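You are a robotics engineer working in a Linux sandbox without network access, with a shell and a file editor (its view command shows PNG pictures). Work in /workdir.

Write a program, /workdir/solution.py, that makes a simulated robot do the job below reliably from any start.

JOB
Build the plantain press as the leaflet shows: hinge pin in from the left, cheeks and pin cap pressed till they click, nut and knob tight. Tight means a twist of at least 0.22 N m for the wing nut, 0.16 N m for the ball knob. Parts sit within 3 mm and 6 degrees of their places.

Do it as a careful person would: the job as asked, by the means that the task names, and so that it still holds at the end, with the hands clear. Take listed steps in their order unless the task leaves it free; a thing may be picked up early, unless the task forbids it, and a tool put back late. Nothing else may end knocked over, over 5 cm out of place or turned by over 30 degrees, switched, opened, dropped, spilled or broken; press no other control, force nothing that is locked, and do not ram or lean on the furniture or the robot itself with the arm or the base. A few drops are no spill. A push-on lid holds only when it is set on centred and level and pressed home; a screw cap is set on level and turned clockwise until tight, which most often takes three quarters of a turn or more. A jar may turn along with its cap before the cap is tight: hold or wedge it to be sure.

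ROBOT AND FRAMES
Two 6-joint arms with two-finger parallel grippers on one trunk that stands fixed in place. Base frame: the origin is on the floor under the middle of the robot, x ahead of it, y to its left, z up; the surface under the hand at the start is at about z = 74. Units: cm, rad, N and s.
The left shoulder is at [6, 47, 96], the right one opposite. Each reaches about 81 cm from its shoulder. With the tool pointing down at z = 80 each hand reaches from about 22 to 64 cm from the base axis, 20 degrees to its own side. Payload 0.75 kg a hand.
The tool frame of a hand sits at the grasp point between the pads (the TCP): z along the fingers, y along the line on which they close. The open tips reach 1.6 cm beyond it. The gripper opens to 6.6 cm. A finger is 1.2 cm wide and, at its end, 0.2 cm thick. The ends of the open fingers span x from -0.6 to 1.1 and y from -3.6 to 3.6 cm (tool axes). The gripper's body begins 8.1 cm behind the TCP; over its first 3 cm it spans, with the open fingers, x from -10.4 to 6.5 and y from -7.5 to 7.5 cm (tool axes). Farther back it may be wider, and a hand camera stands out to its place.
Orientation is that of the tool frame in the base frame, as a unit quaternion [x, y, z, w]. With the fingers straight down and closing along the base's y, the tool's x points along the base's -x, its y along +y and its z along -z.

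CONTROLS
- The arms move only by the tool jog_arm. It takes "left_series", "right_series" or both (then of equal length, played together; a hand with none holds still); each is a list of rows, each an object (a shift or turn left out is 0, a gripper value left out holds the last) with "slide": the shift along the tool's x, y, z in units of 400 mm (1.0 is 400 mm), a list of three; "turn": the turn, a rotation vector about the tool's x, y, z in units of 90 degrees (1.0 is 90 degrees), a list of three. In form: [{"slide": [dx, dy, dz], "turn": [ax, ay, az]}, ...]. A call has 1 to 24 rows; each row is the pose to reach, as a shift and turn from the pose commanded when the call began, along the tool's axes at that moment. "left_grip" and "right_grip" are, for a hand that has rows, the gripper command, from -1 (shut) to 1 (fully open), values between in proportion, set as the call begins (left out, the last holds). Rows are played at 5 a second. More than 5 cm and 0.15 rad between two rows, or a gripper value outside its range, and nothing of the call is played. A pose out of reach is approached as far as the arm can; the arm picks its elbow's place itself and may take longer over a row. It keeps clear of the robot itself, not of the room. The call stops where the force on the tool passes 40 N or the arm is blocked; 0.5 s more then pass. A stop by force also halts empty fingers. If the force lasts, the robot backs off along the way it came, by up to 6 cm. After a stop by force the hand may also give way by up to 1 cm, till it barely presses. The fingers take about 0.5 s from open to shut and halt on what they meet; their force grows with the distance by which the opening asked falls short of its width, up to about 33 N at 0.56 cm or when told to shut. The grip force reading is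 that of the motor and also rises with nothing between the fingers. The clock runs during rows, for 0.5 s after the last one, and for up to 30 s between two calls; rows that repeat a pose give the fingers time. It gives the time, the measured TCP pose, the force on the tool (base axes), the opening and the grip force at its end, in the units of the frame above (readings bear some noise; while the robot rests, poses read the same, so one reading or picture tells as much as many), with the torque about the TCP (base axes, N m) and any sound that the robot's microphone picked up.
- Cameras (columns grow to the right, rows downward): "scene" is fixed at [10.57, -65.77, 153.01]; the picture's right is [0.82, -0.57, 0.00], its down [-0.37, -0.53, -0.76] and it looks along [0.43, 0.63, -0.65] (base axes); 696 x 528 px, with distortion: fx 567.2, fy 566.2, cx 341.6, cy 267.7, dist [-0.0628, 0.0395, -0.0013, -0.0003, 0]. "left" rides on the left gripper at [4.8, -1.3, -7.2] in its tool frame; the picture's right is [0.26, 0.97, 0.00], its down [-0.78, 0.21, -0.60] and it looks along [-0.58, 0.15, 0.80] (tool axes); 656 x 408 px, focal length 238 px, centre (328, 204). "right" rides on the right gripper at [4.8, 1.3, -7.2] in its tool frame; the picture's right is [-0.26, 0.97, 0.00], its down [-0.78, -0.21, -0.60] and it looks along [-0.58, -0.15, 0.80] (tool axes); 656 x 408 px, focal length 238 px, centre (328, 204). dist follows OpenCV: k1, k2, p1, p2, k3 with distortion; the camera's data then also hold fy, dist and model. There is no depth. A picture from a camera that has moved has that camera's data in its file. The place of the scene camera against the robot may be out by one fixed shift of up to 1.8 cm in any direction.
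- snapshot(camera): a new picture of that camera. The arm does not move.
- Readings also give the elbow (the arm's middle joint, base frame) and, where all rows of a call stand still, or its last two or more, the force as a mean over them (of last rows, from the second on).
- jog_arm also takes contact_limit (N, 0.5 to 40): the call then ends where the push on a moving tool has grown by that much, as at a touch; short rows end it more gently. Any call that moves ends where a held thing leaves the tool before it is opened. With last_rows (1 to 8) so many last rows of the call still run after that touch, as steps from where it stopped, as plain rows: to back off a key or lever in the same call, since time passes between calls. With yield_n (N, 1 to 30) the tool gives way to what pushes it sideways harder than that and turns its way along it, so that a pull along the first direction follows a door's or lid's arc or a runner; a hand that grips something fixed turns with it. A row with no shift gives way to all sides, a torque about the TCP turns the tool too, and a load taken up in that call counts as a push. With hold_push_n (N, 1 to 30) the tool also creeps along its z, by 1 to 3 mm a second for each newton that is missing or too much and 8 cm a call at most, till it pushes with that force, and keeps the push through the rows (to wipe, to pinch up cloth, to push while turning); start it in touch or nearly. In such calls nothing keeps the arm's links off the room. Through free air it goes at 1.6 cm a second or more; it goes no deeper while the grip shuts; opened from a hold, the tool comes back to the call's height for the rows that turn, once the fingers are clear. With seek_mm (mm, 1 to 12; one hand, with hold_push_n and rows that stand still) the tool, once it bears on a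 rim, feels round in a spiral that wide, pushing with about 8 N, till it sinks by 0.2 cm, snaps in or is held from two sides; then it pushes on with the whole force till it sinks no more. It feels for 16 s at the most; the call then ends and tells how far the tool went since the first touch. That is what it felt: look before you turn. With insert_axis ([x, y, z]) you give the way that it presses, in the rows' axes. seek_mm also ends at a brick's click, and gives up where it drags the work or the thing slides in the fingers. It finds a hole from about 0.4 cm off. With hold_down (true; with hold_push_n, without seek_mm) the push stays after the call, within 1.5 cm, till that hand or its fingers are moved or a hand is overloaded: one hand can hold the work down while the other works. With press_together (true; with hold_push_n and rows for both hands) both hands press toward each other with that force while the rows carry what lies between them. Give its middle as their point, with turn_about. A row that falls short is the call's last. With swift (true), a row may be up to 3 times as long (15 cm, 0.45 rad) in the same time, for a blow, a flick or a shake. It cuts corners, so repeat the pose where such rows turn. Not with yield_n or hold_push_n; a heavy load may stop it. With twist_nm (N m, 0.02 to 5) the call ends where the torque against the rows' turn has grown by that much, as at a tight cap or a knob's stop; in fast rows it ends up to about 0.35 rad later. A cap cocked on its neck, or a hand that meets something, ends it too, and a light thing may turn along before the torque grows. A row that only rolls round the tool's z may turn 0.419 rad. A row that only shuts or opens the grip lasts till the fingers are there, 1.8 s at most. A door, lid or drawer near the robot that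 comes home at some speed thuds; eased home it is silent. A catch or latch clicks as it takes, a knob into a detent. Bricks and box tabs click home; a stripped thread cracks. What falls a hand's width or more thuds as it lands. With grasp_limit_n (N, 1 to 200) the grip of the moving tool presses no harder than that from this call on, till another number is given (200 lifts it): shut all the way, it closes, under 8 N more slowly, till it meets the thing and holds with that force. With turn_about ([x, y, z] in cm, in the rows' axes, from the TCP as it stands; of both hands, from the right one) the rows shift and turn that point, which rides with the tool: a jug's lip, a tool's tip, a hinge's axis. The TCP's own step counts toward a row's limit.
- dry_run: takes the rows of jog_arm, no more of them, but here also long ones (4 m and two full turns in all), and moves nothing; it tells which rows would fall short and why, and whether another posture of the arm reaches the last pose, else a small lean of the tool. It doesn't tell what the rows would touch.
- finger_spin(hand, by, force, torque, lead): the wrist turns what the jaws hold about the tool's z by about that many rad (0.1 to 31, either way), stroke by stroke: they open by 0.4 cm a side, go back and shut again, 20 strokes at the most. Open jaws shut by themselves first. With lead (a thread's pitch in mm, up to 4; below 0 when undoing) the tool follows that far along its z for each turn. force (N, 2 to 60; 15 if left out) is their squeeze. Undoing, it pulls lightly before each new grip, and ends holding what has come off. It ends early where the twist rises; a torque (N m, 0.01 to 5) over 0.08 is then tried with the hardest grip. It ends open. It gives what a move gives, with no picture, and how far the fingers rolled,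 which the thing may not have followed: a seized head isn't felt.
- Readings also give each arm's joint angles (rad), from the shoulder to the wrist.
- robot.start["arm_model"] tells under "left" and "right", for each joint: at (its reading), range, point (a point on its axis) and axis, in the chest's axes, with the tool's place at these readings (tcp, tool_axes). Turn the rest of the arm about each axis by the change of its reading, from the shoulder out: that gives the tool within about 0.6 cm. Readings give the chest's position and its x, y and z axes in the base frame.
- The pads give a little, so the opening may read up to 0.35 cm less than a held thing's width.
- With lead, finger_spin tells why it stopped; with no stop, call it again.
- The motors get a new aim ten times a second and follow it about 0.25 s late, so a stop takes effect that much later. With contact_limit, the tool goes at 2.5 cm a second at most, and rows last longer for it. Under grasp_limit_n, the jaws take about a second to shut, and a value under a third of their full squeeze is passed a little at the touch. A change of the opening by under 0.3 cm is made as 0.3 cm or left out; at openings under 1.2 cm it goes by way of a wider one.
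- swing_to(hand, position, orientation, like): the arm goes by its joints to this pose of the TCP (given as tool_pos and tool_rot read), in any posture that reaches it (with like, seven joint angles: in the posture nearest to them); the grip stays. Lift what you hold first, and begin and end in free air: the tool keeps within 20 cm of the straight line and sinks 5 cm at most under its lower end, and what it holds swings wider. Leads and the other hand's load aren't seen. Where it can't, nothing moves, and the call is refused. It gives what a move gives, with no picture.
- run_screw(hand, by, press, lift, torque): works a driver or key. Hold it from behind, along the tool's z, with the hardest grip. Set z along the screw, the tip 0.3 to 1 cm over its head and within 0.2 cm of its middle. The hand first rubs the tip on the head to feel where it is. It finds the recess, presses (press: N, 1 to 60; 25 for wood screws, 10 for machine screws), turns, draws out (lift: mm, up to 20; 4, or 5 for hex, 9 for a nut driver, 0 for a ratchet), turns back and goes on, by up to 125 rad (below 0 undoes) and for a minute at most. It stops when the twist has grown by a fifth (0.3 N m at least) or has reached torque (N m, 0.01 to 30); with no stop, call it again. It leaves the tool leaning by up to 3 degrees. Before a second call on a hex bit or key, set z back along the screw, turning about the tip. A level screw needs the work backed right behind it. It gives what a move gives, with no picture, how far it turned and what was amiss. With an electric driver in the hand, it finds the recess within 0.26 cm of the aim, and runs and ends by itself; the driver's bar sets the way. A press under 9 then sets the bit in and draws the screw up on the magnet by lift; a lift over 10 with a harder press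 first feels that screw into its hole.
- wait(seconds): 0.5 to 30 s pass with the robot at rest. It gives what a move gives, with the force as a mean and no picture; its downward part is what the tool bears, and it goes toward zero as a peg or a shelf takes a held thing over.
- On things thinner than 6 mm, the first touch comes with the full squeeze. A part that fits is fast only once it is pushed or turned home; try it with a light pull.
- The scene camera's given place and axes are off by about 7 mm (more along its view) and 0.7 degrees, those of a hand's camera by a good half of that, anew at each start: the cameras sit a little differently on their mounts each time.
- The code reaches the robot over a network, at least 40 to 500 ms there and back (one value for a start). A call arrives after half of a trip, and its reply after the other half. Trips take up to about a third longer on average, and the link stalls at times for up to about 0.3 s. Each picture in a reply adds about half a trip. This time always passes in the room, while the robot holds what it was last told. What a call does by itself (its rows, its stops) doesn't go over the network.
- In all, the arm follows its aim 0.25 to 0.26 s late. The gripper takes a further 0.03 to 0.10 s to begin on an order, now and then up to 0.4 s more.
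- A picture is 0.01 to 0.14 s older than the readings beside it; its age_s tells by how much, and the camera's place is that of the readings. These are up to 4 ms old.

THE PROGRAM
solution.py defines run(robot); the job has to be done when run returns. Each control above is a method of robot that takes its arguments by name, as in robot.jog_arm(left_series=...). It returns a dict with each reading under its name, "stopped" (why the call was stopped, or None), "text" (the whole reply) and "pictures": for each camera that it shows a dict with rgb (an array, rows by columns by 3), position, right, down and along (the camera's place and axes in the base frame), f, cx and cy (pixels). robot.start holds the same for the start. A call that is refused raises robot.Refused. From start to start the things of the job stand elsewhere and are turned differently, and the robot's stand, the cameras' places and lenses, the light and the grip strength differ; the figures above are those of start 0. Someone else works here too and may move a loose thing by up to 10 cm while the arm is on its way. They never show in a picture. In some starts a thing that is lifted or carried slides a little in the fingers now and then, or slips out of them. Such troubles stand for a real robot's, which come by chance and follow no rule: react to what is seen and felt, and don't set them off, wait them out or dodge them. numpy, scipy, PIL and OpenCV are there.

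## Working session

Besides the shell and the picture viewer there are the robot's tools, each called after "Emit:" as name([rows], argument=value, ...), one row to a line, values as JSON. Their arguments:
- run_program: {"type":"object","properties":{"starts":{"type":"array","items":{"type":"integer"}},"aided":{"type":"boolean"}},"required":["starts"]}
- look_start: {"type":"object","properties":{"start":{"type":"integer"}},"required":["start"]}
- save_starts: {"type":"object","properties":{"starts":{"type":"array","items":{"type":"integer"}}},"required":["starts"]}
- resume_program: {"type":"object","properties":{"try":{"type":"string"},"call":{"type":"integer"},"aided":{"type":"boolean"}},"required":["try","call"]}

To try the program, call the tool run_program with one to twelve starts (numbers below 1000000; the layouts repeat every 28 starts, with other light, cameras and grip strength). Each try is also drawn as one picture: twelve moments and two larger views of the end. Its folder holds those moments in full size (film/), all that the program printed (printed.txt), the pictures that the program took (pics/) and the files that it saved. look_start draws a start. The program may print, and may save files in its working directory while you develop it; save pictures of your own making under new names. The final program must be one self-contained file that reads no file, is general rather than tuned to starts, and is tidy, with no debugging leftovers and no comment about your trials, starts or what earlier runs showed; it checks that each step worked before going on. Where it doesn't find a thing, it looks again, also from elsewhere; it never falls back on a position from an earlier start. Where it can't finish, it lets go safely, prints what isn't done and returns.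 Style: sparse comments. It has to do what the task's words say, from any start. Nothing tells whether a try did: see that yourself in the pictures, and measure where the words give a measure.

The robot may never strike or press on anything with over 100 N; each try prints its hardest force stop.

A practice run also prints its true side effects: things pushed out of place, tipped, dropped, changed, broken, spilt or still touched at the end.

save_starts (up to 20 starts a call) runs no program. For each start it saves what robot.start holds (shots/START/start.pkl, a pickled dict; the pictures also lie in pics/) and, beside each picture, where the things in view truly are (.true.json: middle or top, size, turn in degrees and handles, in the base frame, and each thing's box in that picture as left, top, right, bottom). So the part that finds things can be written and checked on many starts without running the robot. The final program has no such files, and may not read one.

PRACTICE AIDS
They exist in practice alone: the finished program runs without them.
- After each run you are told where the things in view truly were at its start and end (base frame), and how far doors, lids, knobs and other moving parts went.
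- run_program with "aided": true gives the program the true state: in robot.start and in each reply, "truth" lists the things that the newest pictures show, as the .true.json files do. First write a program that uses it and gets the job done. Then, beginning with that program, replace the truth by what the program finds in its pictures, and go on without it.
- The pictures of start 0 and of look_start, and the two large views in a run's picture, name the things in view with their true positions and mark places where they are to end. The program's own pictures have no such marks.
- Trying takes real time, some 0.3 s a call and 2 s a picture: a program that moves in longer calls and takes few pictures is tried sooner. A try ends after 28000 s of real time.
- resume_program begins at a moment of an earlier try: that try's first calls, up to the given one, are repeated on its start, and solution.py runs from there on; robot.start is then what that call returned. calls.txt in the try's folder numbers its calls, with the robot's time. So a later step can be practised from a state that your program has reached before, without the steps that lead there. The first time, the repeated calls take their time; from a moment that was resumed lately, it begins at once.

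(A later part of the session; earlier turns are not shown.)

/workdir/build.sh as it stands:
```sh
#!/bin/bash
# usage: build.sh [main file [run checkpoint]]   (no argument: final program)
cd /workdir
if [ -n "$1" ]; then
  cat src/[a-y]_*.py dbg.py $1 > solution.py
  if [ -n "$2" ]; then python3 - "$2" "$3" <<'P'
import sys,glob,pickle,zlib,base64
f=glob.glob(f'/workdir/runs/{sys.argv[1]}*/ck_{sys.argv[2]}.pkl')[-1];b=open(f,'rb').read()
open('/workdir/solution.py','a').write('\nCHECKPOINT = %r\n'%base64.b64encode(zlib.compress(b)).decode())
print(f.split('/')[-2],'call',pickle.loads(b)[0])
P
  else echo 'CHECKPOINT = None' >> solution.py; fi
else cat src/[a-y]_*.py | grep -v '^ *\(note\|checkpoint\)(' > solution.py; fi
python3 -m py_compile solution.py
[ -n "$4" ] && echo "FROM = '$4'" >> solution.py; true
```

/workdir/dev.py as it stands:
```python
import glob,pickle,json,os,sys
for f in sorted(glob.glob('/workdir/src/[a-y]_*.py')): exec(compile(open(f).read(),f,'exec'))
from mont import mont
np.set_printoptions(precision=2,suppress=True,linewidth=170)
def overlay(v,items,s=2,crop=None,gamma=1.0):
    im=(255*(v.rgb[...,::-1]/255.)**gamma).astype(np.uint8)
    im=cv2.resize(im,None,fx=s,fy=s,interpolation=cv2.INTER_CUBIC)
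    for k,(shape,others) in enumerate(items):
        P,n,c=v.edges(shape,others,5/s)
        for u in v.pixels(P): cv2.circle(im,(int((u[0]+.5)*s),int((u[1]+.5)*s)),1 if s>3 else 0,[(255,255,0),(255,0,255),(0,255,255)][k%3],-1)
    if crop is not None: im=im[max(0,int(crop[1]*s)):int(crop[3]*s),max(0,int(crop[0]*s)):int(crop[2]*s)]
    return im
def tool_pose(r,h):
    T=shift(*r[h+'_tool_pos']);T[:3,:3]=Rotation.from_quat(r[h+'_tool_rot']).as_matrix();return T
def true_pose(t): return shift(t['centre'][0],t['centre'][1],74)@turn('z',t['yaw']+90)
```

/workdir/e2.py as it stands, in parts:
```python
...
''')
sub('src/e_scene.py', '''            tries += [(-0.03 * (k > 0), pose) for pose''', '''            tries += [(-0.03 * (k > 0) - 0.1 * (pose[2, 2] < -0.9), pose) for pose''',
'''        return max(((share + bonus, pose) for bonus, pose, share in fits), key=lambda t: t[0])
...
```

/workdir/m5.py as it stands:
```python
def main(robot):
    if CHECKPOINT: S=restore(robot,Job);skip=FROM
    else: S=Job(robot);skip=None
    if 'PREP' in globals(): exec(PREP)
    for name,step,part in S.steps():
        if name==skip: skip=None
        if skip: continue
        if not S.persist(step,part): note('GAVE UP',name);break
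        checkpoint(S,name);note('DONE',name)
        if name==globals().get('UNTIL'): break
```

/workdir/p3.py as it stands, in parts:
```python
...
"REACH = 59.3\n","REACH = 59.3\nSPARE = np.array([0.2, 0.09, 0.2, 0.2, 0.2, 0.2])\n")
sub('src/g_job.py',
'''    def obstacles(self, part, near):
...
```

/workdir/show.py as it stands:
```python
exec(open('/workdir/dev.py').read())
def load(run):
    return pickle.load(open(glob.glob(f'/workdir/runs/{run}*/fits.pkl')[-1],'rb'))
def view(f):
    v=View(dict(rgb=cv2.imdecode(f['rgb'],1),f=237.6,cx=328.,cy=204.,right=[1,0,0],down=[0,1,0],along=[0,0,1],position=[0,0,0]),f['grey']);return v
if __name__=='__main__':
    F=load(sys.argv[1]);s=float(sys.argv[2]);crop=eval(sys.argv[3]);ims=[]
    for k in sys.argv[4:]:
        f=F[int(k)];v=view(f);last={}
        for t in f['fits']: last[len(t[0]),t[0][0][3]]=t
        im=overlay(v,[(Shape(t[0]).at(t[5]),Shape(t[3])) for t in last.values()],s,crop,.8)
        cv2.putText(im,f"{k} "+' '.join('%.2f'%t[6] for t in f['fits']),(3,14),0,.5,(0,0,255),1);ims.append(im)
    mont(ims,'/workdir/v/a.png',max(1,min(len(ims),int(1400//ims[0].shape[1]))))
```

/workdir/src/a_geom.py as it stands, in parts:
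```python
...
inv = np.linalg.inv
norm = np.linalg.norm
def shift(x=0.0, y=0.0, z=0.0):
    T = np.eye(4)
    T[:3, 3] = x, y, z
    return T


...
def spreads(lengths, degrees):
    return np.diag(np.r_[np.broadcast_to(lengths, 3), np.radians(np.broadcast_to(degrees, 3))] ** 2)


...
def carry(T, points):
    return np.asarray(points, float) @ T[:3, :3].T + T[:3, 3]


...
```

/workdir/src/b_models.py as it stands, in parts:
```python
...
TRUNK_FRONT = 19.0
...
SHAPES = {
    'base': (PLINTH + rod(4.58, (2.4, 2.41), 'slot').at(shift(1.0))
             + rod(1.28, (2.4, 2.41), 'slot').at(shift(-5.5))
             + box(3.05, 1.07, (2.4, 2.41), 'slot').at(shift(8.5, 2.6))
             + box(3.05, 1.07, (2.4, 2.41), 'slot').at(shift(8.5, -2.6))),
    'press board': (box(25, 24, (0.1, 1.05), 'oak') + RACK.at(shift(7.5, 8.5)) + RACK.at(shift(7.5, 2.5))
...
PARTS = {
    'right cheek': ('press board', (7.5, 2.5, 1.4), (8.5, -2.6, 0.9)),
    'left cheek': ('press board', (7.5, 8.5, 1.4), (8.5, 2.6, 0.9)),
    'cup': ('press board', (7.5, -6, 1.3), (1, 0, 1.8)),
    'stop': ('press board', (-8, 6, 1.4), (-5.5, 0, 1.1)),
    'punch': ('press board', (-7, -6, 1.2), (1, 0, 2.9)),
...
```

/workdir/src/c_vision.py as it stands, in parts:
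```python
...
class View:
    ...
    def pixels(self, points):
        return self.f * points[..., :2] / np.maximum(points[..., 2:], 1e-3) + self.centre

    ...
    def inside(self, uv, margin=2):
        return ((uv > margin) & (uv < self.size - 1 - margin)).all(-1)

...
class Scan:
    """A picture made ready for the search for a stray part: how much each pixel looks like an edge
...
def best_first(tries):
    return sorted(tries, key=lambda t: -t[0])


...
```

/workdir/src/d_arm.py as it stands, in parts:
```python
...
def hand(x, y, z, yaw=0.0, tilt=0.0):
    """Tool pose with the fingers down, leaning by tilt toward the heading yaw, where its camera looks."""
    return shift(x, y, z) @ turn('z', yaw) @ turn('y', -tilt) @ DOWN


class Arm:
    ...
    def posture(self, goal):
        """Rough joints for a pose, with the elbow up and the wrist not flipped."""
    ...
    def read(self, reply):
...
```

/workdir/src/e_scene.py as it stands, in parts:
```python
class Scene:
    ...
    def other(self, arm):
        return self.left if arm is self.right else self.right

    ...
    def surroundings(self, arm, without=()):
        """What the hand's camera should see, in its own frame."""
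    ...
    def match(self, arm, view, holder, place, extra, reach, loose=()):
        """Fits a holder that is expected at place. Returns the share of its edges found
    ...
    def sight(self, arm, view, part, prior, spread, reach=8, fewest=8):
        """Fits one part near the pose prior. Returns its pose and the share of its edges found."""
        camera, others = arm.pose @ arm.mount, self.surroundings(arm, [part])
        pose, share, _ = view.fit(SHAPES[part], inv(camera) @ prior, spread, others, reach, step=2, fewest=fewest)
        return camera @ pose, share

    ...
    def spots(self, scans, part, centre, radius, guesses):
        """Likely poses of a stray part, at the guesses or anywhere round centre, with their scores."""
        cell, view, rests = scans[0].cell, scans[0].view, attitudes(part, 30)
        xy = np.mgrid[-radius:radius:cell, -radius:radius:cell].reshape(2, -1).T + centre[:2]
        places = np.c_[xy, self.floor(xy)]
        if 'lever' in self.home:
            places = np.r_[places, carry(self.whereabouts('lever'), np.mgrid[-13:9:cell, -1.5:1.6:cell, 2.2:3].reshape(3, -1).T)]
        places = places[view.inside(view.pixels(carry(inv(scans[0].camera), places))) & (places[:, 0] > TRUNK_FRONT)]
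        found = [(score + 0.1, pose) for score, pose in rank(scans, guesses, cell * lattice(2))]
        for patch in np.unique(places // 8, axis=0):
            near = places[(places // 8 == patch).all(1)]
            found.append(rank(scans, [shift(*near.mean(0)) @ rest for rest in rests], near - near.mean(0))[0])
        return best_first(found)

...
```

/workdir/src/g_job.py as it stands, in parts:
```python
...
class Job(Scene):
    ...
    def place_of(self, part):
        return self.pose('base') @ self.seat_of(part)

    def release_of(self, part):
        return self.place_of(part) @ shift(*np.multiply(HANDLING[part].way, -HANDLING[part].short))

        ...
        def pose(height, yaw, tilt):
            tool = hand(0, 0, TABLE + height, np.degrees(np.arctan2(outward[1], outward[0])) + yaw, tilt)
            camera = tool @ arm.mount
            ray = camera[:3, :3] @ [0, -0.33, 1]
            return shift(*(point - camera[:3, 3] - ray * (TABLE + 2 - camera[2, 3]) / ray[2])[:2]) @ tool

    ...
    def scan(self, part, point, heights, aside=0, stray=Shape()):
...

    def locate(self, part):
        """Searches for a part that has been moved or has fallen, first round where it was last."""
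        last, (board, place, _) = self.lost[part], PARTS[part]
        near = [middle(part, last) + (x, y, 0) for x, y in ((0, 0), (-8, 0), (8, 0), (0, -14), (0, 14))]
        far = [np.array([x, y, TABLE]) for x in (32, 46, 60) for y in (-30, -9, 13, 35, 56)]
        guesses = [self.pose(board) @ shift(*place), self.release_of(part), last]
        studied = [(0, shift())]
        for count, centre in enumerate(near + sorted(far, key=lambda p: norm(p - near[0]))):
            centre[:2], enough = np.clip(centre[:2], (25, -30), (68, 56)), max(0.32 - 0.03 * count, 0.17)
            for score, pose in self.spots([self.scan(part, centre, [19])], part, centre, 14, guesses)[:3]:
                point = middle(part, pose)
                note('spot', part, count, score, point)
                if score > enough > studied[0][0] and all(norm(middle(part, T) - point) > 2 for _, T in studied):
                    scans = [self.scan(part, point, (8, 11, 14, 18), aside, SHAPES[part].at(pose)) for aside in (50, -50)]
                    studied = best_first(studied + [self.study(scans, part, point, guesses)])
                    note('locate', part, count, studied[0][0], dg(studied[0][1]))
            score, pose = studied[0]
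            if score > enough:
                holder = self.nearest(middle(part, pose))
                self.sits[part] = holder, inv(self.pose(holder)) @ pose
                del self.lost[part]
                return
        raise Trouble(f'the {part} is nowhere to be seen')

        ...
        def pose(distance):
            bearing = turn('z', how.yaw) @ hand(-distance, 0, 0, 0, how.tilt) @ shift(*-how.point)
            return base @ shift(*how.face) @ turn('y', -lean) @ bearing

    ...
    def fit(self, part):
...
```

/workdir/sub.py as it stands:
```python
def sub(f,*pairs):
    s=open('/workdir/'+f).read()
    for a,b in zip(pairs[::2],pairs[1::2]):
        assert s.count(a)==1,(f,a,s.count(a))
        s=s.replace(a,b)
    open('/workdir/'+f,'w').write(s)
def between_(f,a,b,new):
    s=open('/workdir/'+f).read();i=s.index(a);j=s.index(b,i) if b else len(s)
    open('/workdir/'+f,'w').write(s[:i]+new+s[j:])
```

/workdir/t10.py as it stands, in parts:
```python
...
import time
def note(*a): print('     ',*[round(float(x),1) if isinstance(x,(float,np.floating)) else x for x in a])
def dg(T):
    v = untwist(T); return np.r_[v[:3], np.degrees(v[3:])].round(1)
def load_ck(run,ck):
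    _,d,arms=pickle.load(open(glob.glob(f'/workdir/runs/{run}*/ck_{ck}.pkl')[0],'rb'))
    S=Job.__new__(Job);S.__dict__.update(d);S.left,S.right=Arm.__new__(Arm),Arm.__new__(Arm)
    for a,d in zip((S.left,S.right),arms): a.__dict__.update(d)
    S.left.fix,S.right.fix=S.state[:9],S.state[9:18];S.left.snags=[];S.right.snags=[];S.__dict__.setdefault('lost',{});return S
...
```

```bash
cd /workdir && cat > g1.py <<'P'
exec(open('/workdir/t10.py').read().split("if __name__")[0])
exec(open('/workdir/show.py').read().split("if __name__")[0].split('\n',1)[1])
import re
def at_view(S,f):
    S.state[:]=f['state'];S.sits=dict(f['sits']);a=getattr(S,f['side']);a.q=f['q'];a.width=f['width'];a.held=f['held'];a.in_hand=f['in_hand'];a.mount=f['mount']
    S.other(a).q=S.other(a).posture(hand(34,38*(1 if a is S.right else -1),98));S.other(a).held=None
    return a
if __name__=='__main__':
  for d in sorted(glob.glob('/workdir/runs/06[12]*')):
    run=d.split('/')[-1];L=open(d+'/notes.txt').read().split('\n');F=None;seen=set()
    for l in L:
        m=re.match(r'\[\d+ \d+s v(\d+)\] spot (.*?) (\d+) ',l)
        if not m or int(m.group(3))>2 or (m.group(2),m.group(3),) in seen and int(m.group(3))>0: continue
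        k,part=int(m.group(1)),m.group(2)
        if (k,part) in seen: continue
        seen.add((k,part));seen.add((part,m.group(3)))
        if F is None: F=load(run+'/../'+run);S=load_ck(run,'drawing_the_base_near' if '062' in run else 'ready')
        f=F[k];a=at_view(S,f);v=view(f)
        out=[]
        for g in (S.release_of(part),S.pose(PARTS[part][0])@shift(*PARTS[part][1])):
            for few in (20,):
                T,s=S.sight(a,v,part,g,spreads(0.4,3),10,few);out.append('%.2f %s'%(s,dg(inv(g)@T)[:3]))
        print(run,k,part,m.group(3),*out,flush=True)
    del F
P
timeout 550 python3 g1.py 2>&1 | tail -90
```

```text
061_start0 20 washer 0 0.00 [-0. -0. -0.] 0.21 [0.3 0.  0. ]
061_start0 22 washer 0 0.00 [ 0. -0.  0.] 0.19 [ 0.2  0.1 -0.2]
061_start0 27 washer 0 0.00 [-0. -0. -0.] 0.24 [-0.2  0.2 -0.1]
061_start0 29 washer 0 0.00 [-0. -0.  0.] 0.30 [-0.3  0.3 -0.3]
061_start0 36 cap 0 0.00 [-0. -0. -0.] 0.00 [-0.1  0.  -0. ]
061_start0 38 cap 0 0.00 [-0.  0. -0.] 0.00 [-0.4  0.6 -0.3]
061_start0 45 left cheek 0 0.63 [-0.1 -0.5  0.1] 0.00 [ 0.1 -0.1 -0. ]
061_start0 47 left cheek 0 0.00 [-0.  0.  0.] 0.00 [-0.  0.  0.]
061_start0 52 left cheek 0 0.05 [-0.1 -0.1 -0. ] 0.00 [-0. -0. -0.]
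061_start0 54 left cheek 0 0.00 [-0.  0.  0.] 0.00 [-0.  0.  0.]
061_start0 59 left cheek 0 0.05 [-0.1 -0.  -0.1] 0.00 [0. 0. 0.]
061_start0 61 left cheek 0 0.06 [0.3 0.2 0. ] 0.00 [0. 0. 0.]
061_start0 75 cup 0 0.00 [-0.4 -0.2  0.2] 0.04 [ 0.2 -0.   0.1]
061_start0 77 cup 0 0.00 [-0.  0.  0.] 0.04 [ 0.3 -0.1 -0.8]
061_start0 80 cup 0 0.00 [ 0.1 -0.4  0.2] 0.05 [0.3 0.1 0.3]
061_start0 82 cup 0 0.00 [ 0. -0.  0.] 0.01 [0.2 0.  0. ]
061_start0 87 cup 0 0.00 [-0. -0. -0.] 0.00 [ 0. -0.  0.]
061_start0 89 cup 0 0.00 [-0.1 -0.2  0.3] 0.00 [-0.  0.  0.]
061_start0 94 cup 0 0.00 [0. 0. 0.] 0.00 [0. 0. 0.]
061_start0 96 cup 0 0.00 [-0.  -0.2  0.3] 0.00 [0. 0. 0.]
061_start0 101 cup 0 0.00 [-0. -0.  0.] 0.00 [-0. -0. -0.]
061_start0 103 cup 0 0.00 [-0.1 -0.2  0.3] 0.00 [0. 0. 0.]
061_start1 19 cap 0 0.00 [0. 0. 0.] 0.00 [-0.3  0.  -0.2]
061_start1 20 cap 1 0.00 [-0. -0. -0.] 0.00 [-0.2 -0.  -0.2]
061_start1 21 cap 2 0.00 [0. 0. 0.] 0.00 [-0.2  0.  -0.1]
061_start1 39 nut 0 0.00 [ 0.  0. -0.] 0.03 [0.1 0.4 0.1]
061_start1 41 nut 0 0.00 [0. 0. 0.] 0.13 [ 0.4  0.3 -0.1]
061_start1 44 nut 0 0.00 [0. 0. 0.] 0.12 [ 0.4  0.5 -0. ]
061_start1 46 nut 0 0.00 [ 0. -0.  0.] 0.10 [0.4 0.3 0.1]
061_start1 51 nut 0 0.00 [-0. -0. -0.] 0.00 [ 0. -0. -0.]
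061_start1 53 nut 0 0.00 [ 0. -0.  0.] 0.16 [ 0.3 -0.3  0.8]
061_start1 60 left cheek 0 0.00 [-0. -0.  0.] 0.04 [ 0.1 -0.1  0. ]
061_start1 61 left cheek 1 0.00 [-0.6  0.  -0.1] 0.00 [ 0.  -0.1 -0. ]
061_start1 66 left cheek 0 0.00 [0. 0. 0.] 0.00 [0. 0. 0.]
061_start1 68 left cheek 0 0.05 [-0.2  0.1 -0.7] 0.00 [-0.1 -0.2 -0.1]
061_start1 71 left cheek 0 0.00 [ 0.3  0.2 -0.2] 0.00 [ 0.  0. -0.]
061_start1 73 left cheek 0 0.00 [-0. -0.  0.] 0.00 [-0.   0.3 -0.1]
061_start1 78 left cheek 0 0.14 [-0.5 -0.1 -0.3] 0.00 [0. 0. 0.]
061_start1 80 left cheek 0 0.04 [ 0.1 -0.2  0.6] 0.00 [-0.  0.  0.]
061_start1 94 stop 0 0.00 [ 0.  -0.2  0.2] 0.02 [0.1 0.2 0.1]
061_start1 96 stop 0 0.00 [ 0. -0.  0.] 0.00 [0. 0. 0.]
061_start1 101 stop 0 0.00 [-0. -0. -0.] 0.00 [0.1 0.1 0.1]
061_start1 103 stop 0 0.03 [ 0.2 -0.1  0.1] 0.00 [0. 0. 0.]
061_start2 20 right cheek 0 0.06 [ 0.6 -0.1 -0. ] 0.00 [-0.1 -0.  -0.1]
061_start2 22 right cheek 0 0.00 [ 0. -0.  0.] 0.00 [-0.  0.  0.]
061_start2 24 right cheek 0 0.06 [0.3 0.2 0.1] 0.00 [-0.1 -0.  -0.1]
061_start2 26 right cheek 0 0.00 [ 0. -0.  0.] 0.00 [ 0. -0.  0.]
061_start2 31 right cheek 0 0.04 [ 0.1 -0.2  0.3] 0.00 [0. 0. 0.]
061_start2 33 right cheek 0 0.00 [ 0.1 -0.1  0.2] 0.00 [-0.  0. -0.]
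061_start2 35 right cheek 0 0.04 [ 0.2 -0.   0.2] 0.00 [-0. -0. -0.]
061_start2 37 right cheek 0 0.00 [0. 0. 0.] 0.00 [0. 0. 0.]
061_start2 38 right cheek 1 0.04 [ 0.1 -0.1  0.2] 0.00 [0. 0. 0.]
061_start2 41 right cheek 2 0.00 [ 0. -0.  0.] 0.00 [0. 0. 0.]
061_start2 56 right cheek 0 0.08 [ 0.2 -0.1  0.3] 0.00 [ 0.  0. -0.]
061_start2 58 right cheek 0 0.01 [ 0.1 -0.   0.2] 0.00 [ 0. -0.  0.]
061_start2 73 nut 0 0.00 [-0.  0.  0.] 0.09 [-0.  0. -0.]
061_start2 75 nut 0 0.00 [0. 0. 0.] 0.09 [ 0.2 -0.3  0.5]
061_start2 79 nut 0 0.00 [0. 0. 0.] 0.00 [0. 0. 0.]
061_start2 81 nut 0 0.04 [ 0.1 -0.3  0.1] 0.15 [ 0.  -0.1  0.1]
061_start2 82 nut 1 0.00 [-0.  0.  0.] 0.00 [ 0.  0. -0.]
061_start2 87 nut 2 0.23 [-0.6 -0.  -0.1] 0.00 [ 0.  0. -0.]
061_start2 160 nut 0 0.00 [-0.  0. -0.] 0.00 [ 0. -0.  0.]
061_start2 162 nut 0 0.06 [ 0.  -0.5  0. ] 0.25 [ 0.  -0.5  0.3]
061_start2 163 nut 0 0.00 [ 0.  -0.4 -0.1] 0.10 [ 0.   0.6 -0. ]
061_start2 165 nut 0 0.04 [-0.  -0.2 -0. ] 0.00 [ 0.  0. -0.]
061_start2 169 nut 0 0.00 [ 0.1 -0.5 -0.1] 0.17 [0.3 0.9 0.3]
061_start2 171 nut 0 0.04 [ 0.  -0.1  0.1] 0.00 [-0.  0. -0.]
061_start2 175 nut 0 0.00 [ 0.1 -0.4 -0.1] 0.01 [ 0.   0.6 -0.1]
061_start2 177 nut 0 0.04 [ 0.1 -0.1  0.2] 0.00 [-0.  0. -0.]
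061_start2 178 nut 0 0.00 [ 0.  -0.5 -0.1] 0.13 [0.3 0.9 0.3]
061_start2 180 nut 0 0.05 [ 0.1 -0.1  0.1] 0.00 [ 0. -0.  0.]
061_start2 189 punch 0 0.00 [-0.  0.  0.] 0.10 [-0.4 -0.5 -0.3]
061_start2 191 punch 0 0.00 [ 0. -0.  0.] 0.13 [ 0.6 -0.   0.3]
061_start2 196 punch 0 0.15 [-0.4 -0.7  0.5] 0.22 [ 0.4 -0.8 -0.2]
061_start2 198 punch 0 0.11 [ 0.5  0.3 -0.1] 0.00 [-0.  0.  0.]
061_start2 203 punch 0 0.10 [0.1 0.  0.1] 0.22 [ 0.2 -0.7 -0.3]
061_start2 205 punch 0 0.15 [ 0.3 -0.   0.4] 0.00 [ 0.  0. -0.]
061_start2 212 pin 0 0.03 [ 0.2 -0.   0. ] 0.11 [ 0.8 -0.1  0.2]
061_start2 214 pin 0 0.00 [-0.  0.  0.] 0.00 [0. 0. 0.]
Traceback (most recent call last):
  File "/workdir/g1.py", line 17, in <module>
    if F is None: F=load(run+'/../'+run);S=load_ck(run,'drawing_the_base_near' if '062' in run else 'ready')
                    ~~~~^^^^^^^^^^^^^^^^
  File "<string>", line 2, in load
IndexError: list index out of range
```

```bash
cd /workdir && sed -i "s#06\[12\]\*#062*#; s#int(m.group(3))>2#int(m.group(3))>7#" g1.py && timeout 550 python3 g1.py 2>&1 | tail -40; python3 show.py 062_start48 1 None 114 115 116 121 >/dev/null
```

```text
062_start47 26 right cheek 0 0.33 [ 0.5 -0.1  0.3] 0.00 [0. 0. 0.]
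062_start47 28 right cheek 0 0.00 [-0.  0.  0.] 0.00 [0. 0. 0.]
062_start47 33 right cheek 0 0.01 [0.3 0.  0.3] 0.00 [0. 0. 0.]
062_start47 35 right cheek 0 0.00 [ 0. -0.  0.] 0.00 [0. 0. 0.]
062_start47 40 right cheek 0 0.06 [ 0.3 -0.2  0.3] 0.00 [-0.  0. -0.]
062_start47 42 right cheek 0 0.00 [ 0. -0.  0.] 0.00 [-0.  0.  0.]
062_start48 114 pin 0 0.26 [-0.2  0.6 -0.2] 0.12 [-0.2  0.  -0.2]
062_start48 115 pin 1 0.91 [ 0.   0.6 -0.1] 0.19 [-0.1  0.  -0.1]
062_start48 116 pin 2 1.00 [-0.1  0.2 -0. ] 0.11 [0.1 0.  0.1]
062_start48 121 pin 3 0.65 [-0.   0.5 -0.1] 0.00 [ 0. -0.  0.]
062_start48 124 pin 4 0.00 [-0.  0.  0.] 0.10 [ 0.2 -0.4  0. ]
062_start48 129 pin 5 0.96 [-0.   0.5 -0. ] 0.10 [ 0.  0. -0.]
062_start48 136 pin 6 0.00 [-0. -0.  0.] 0.09 [-0. -0. -0.]
062_start48 141 pin 7 0.00 [-0.  0.  0.] 0.00 [-0. -0.  0.]
062_start48 146 pin 0 0.00 [ 0. -0.  0.] 0.00 [ 0. -0.  0.]
062_start48 148 pin 0 0.00 [ 0. -0.  0.] 0.00 [0. 0. 0.]
062_start48 150 pin 0 0.00 [ 0. -0.  0.] 0.00 [-0. -0.  0.]
062_start49 88 pin 0 0.00 [-0.  0. -0.] 0.61 [ 0.2  0.  -0.1]
062_start49 90 pin 0 0.00 [0. 0. 0.] 0.81 [ 0.   0.1 -0.1]
```

View /workdir/v/a.png

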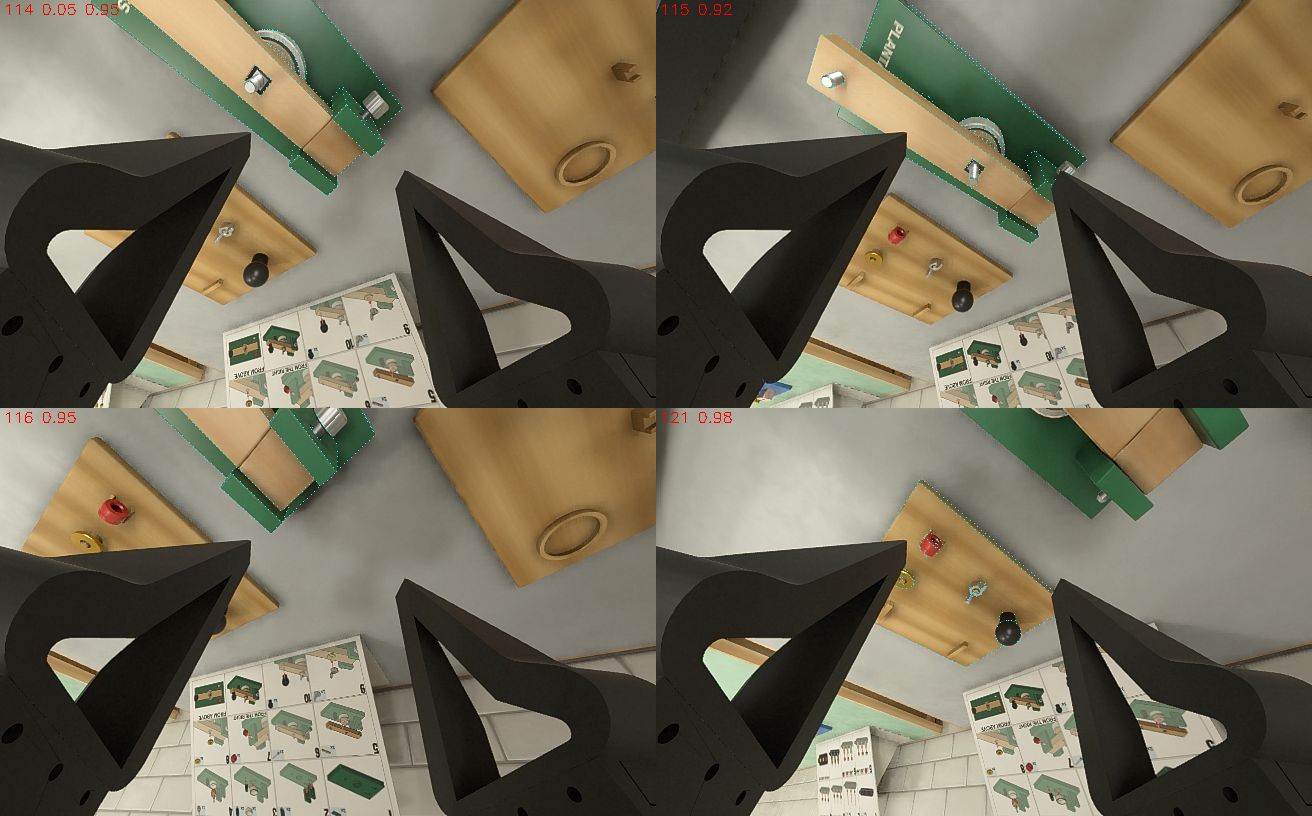

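```bash
cd /workdir && grep "locate pin" runs/062_start48/notes.txt | cut -c1-150 | tail -12; python3 - <<'P'
from sub import *
sub('src/e_scene.py',"""        places = places[view.inside(view.pixels(carry(inv(scans[0].camera), places))) & (places[:, 0] > TRUNK_FRONT)]
""","""        reach = np.minimum(*[norm((places - arm.points[1])[:, :2], axis=1) for arm in (self.left, self.right)])
        places = places[view.inside(view.pixels(carry(inv(scans[0].camera), places))) & (places[:, 0] > TRUNK_FRONT) & (reach < 71)]
""")
sub('src/g_job.py',"""            for score, pose in self.spots([self.scan(part, centre, [19])], part, centre, 14, guesses)[:3]:
""","""            scan = self.scan(part, centre, [19])
            if part == 'pin':
                studied = best_first(studied + [self.pin_in_hinge(scan)])
            for score, pose in self.spots([scan], part, centre, 14, guesses)[:3]:
""","""    def locate(self, part):
""","""    def pin_in_hinge(self, scan):
        \"\"\"The score and pose of the pin, if it is part of the way in; little more than its head shows then.\"\"\"
        priors = [inv(scan.camera) @ self.place_of('pin') @ shift(y=out) for out in np.arange(0, 6, 0.4)]
        fits = [scan.view.fit(scan.shape, T, spreads((0.08, 0.3, 0.08), 1), scan.others, 8, step=2, fewest=30) for T in priors]
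        pose, share, _ = max(fits, key=lambda t: t[1])
        note('hinge', share, dg(inv(self.place_of('pin')) @ scan.camera @ pose))
        return share * (share > 0.85), scan.camera @ pose

    def locate(self, part):
""")
P
cat > g2.py <<'P'
exec(open('/workdir/g1.py').read().split("if __name__=='__main__':\n  for d")[0])
for run,ks in (('062_start48',(114,115,116,117,118,119,120,121,124,129,136,141)),('062_start49',(88,89,90,91,92,93,94,95)),('062_start50',range(84,100))):
    F=load(run);S=load_ck(run,'drawing_the_base_near')
    for k in ks:
        f=F[k];a=at_view(S,f);v=view(f);S.sits.pop('pin',None);held=a.held;a.held=None
        sc=Scan(v,a.pose@a.mount,SHAPES['pin'],S.surroundings(a),S.place_of('pin')[:3,3]);t=time.time()
        print(run,k,held,end=' ');S.pin_in_hinge(sc)
    del F
P
sed -i 's/round(float(x),1)/round(float(x),2)/' t10.py; python3 g2.py
```

```text
[448 759s v123] locate pin 3 0 [0. 0. 0. 0. 0. 0.]
[461 788s v126] locate pin 4 0.14 [  42.07    3.99   85.69   -4.5     2.09 -167.72]
[469 805s v128] locate pin 4 0.14 [  42.07    3.99   85.69   -4.5     2.09 -167.72]
[483 835s v131] locate pin 5 0.14 [  42.07    3.99   85.69   -4.5     2.09 -167.72]
[491 847s v133] locate pin 5 0.14 [  42.07    3.99   85.69   -4.5     2.09 -167.72]
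[501 872s v135] locate pin 5 0.14 [  42.07    3.99   85.69   -4.5     2.09 -167.72]
[514 899s v138] locate pin 6 0.14 [  42.07    3.99   85.69   -4.5     2.09 -167.72]
[524 928s v140] locate pin 6 0.14 [  42.07    3.99   85.69   -4.5     2.09 -167.72]
[536 948s v143] locate pin 7 0.14 [  42.07    3.99   85.69   -4.5     2.09 -167.72]
[545 967s v145] locate pin 7 0.27 [71.36  4.67 75.51  4.75  0.3   6.65]
[562 1003s v148] locate pin 0 0.11 [ 75.25  -7.74  74.89  -2.08   2.48 152.57]
[570 1012s v150] locate pin 0 0.41 [73.51 -2.54 73.29  0.35 -7.17  2.47]
062_start48 114 None       hinge 0.2 [-0.  -0.2  0.  -0.2  0.   0. ]
062_start48 115 None       hinge 0.63 [-0.   0.9 -0.  -0.1 -0.   0. ]
062_start48 116 None       hinge 1.0 [-0.   0.5 -0.   0.1  0.   0. ]
062_start48 117 None       hinge 0.77 [-0.   0.6 -0.   0.2  0.  -0. ]
062_start48 118 None       hinge 0.99 [ 0.   0.6 -0.   0.4  0.  -0.3]
062_start48 119 None       hinge 0.85 [-0.   0.7 -0.1  0.2 -0.  -0.2]
062_start48 120 None       hinge 0.97 [ 0.1  0.6 -0.   0.4  0.  -0.4]
062_start48 121 None       hinge 0.4 [-0.   0.8 -0.   0.3  0.  -0.6]
062_start48 124 None       hinge 0.24 [ 0.   4.6 -0.  -0.   0.  -0. ]
062_start48 129 None       hinge 0.98 [-0.   0.8  0.   0.1 -0.   0.1]
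062_start48 136 None       hinge 0.39 [-0.   5.3 -0.   0.1  0.   0. ]
062_start48 141 None       hinge 0.0 [ 0. -0.  0.  0.  0.  0.]
062_start49 88 None       hinge 0.0 [-0.  0. -0. -0.  0.  0.]Traceback (most recent call last):
  File "/workdir/g2.py", line 6, in <module>
    sc=Scan(v,a.pose@a.mount,SHAPES['pin'],S.surroundings(a),S.place_of('pin')[:3,3]);t=time.time()
  File "/workdir/src/c_vision.py", line 207, in __init__
    kernel = np.ones((2 * int(min(slack * view.f / carry(inv(camera), point)[2], 6)) + 1,) * 2)
    a = empty(shape, dtype, order, device=device)
ValueError: negative dimensions are not allowed
```

```bash
cd /workdir && sed -i "s/S.place_of('pin')\[:3,3\]);t=/carry(a.pose,(0,0,10)));t=/; s/range(84,100)/range(60,96,2)/; s/('062_start48',(114,115,116,117,118,119,120,121,124,129,136,141)),//" g2.py && python3 g2.py
```

```text
062_start49 88 None       hinge 0.0 [-0.  0. -0. -0.  0.  0.]
062_start49 89 None       hinge 0.0 [ 0. -0.  0. -0. -0. -0.]
062_start49 90 None       hinge 0.0 [ 0.  0.  0. -0. -0.  0.]
062_start49 91 None       hinge 0.0 [-0.  0.  0.  0. -0.  0.]
062_start49 92 None       hinge 0.0 [ 0.  0.  0. -0.  0.  0.]
062_start49 93 pin       hinge 0.0 [ 0.  0.  0. -0.  0.  0.]
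062_start49 94 pin       hinge 0.43 [-0.1  6.1 -0.  -0.1  0.  -0.5]
062_start49 95 pin       hinge 0.32 [ 0.   5.9 -0.   0.1 -0.   0.5]
062_start50 60 punch       hinge 0.16 [ 0.1  0.   0.  -0.4  0.   0.5]
062_start50 62 punch       hinge 0.29 [ 0.1  4.   0.1 -0.1 -0.   0.2]
062_start50 64 punch       hinge 0.35 [-0.1  4.1 -0.1  0.2  0.  -0. ]
062_start50 66 None       hinge 0.23 [-0.   3.2 -0.   0.   0.  -0. ]
062_start50 68 None       hinge 0.0 [ 0.  0.  0. -0.  0.  0.]
062_start50 70 lever       hinge 0.15 [-0.   4.1 -0.  -0.1 -0.   0. ]
062_start50 72 lever       hinge 0.57 [ 0.1  2.9  0.3  0.5 -0.  -0.1]
062_start50 74 None       hinge 0.0 [ 0.  0. -0.  0. -0.  0.]
062_start50 76 lever       hinge 0.0 [-0.  0.  0.  0. -0. -0.]
062_start50 78 lever       hinge 0.14 [-0. -0. -0.  0. -0. -0.]
062_start50 80 lever       hinge 0.13 [-0.  -0.6 -0.   0.  -0.   0. ]
062_start50 82 lever       hinge 0.09 [-0.   2.6 -0.   0.1  0.  -0.1]
062_start50 84 lever       hinge 0.12 [ 0.1  0.8  0.1 -0.7 -0.   0.6]
062_start50 86 None       hinge 0.21 [-0.   0.6 -0.  -0.1 -0.  -0. ]
062_start50 88 None       hinge 0.0 [ 0. -0.  0.  0.  0. -0.]
062_start50 90 pin       hinge 0.42 [-0.2  5.8 -0.  -0.2 -0.  -1.9]
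062_start50 92 pin       hinge 0.5 [-0.1  6.2 -0.1 -0.2  0.  -0.5]
062_start50 94 pin       hinge 0.56 [ 0.   4.6 -0.   0.  -0.   0.3]
```

```bash
cd /workdir && sed -i 's/return share \* (share > 0.85), scan.camera/return share * (share > 0.8), scan.camera/' src/g_job.py && ./build.sh m5.py
```

```text
(no output)
```

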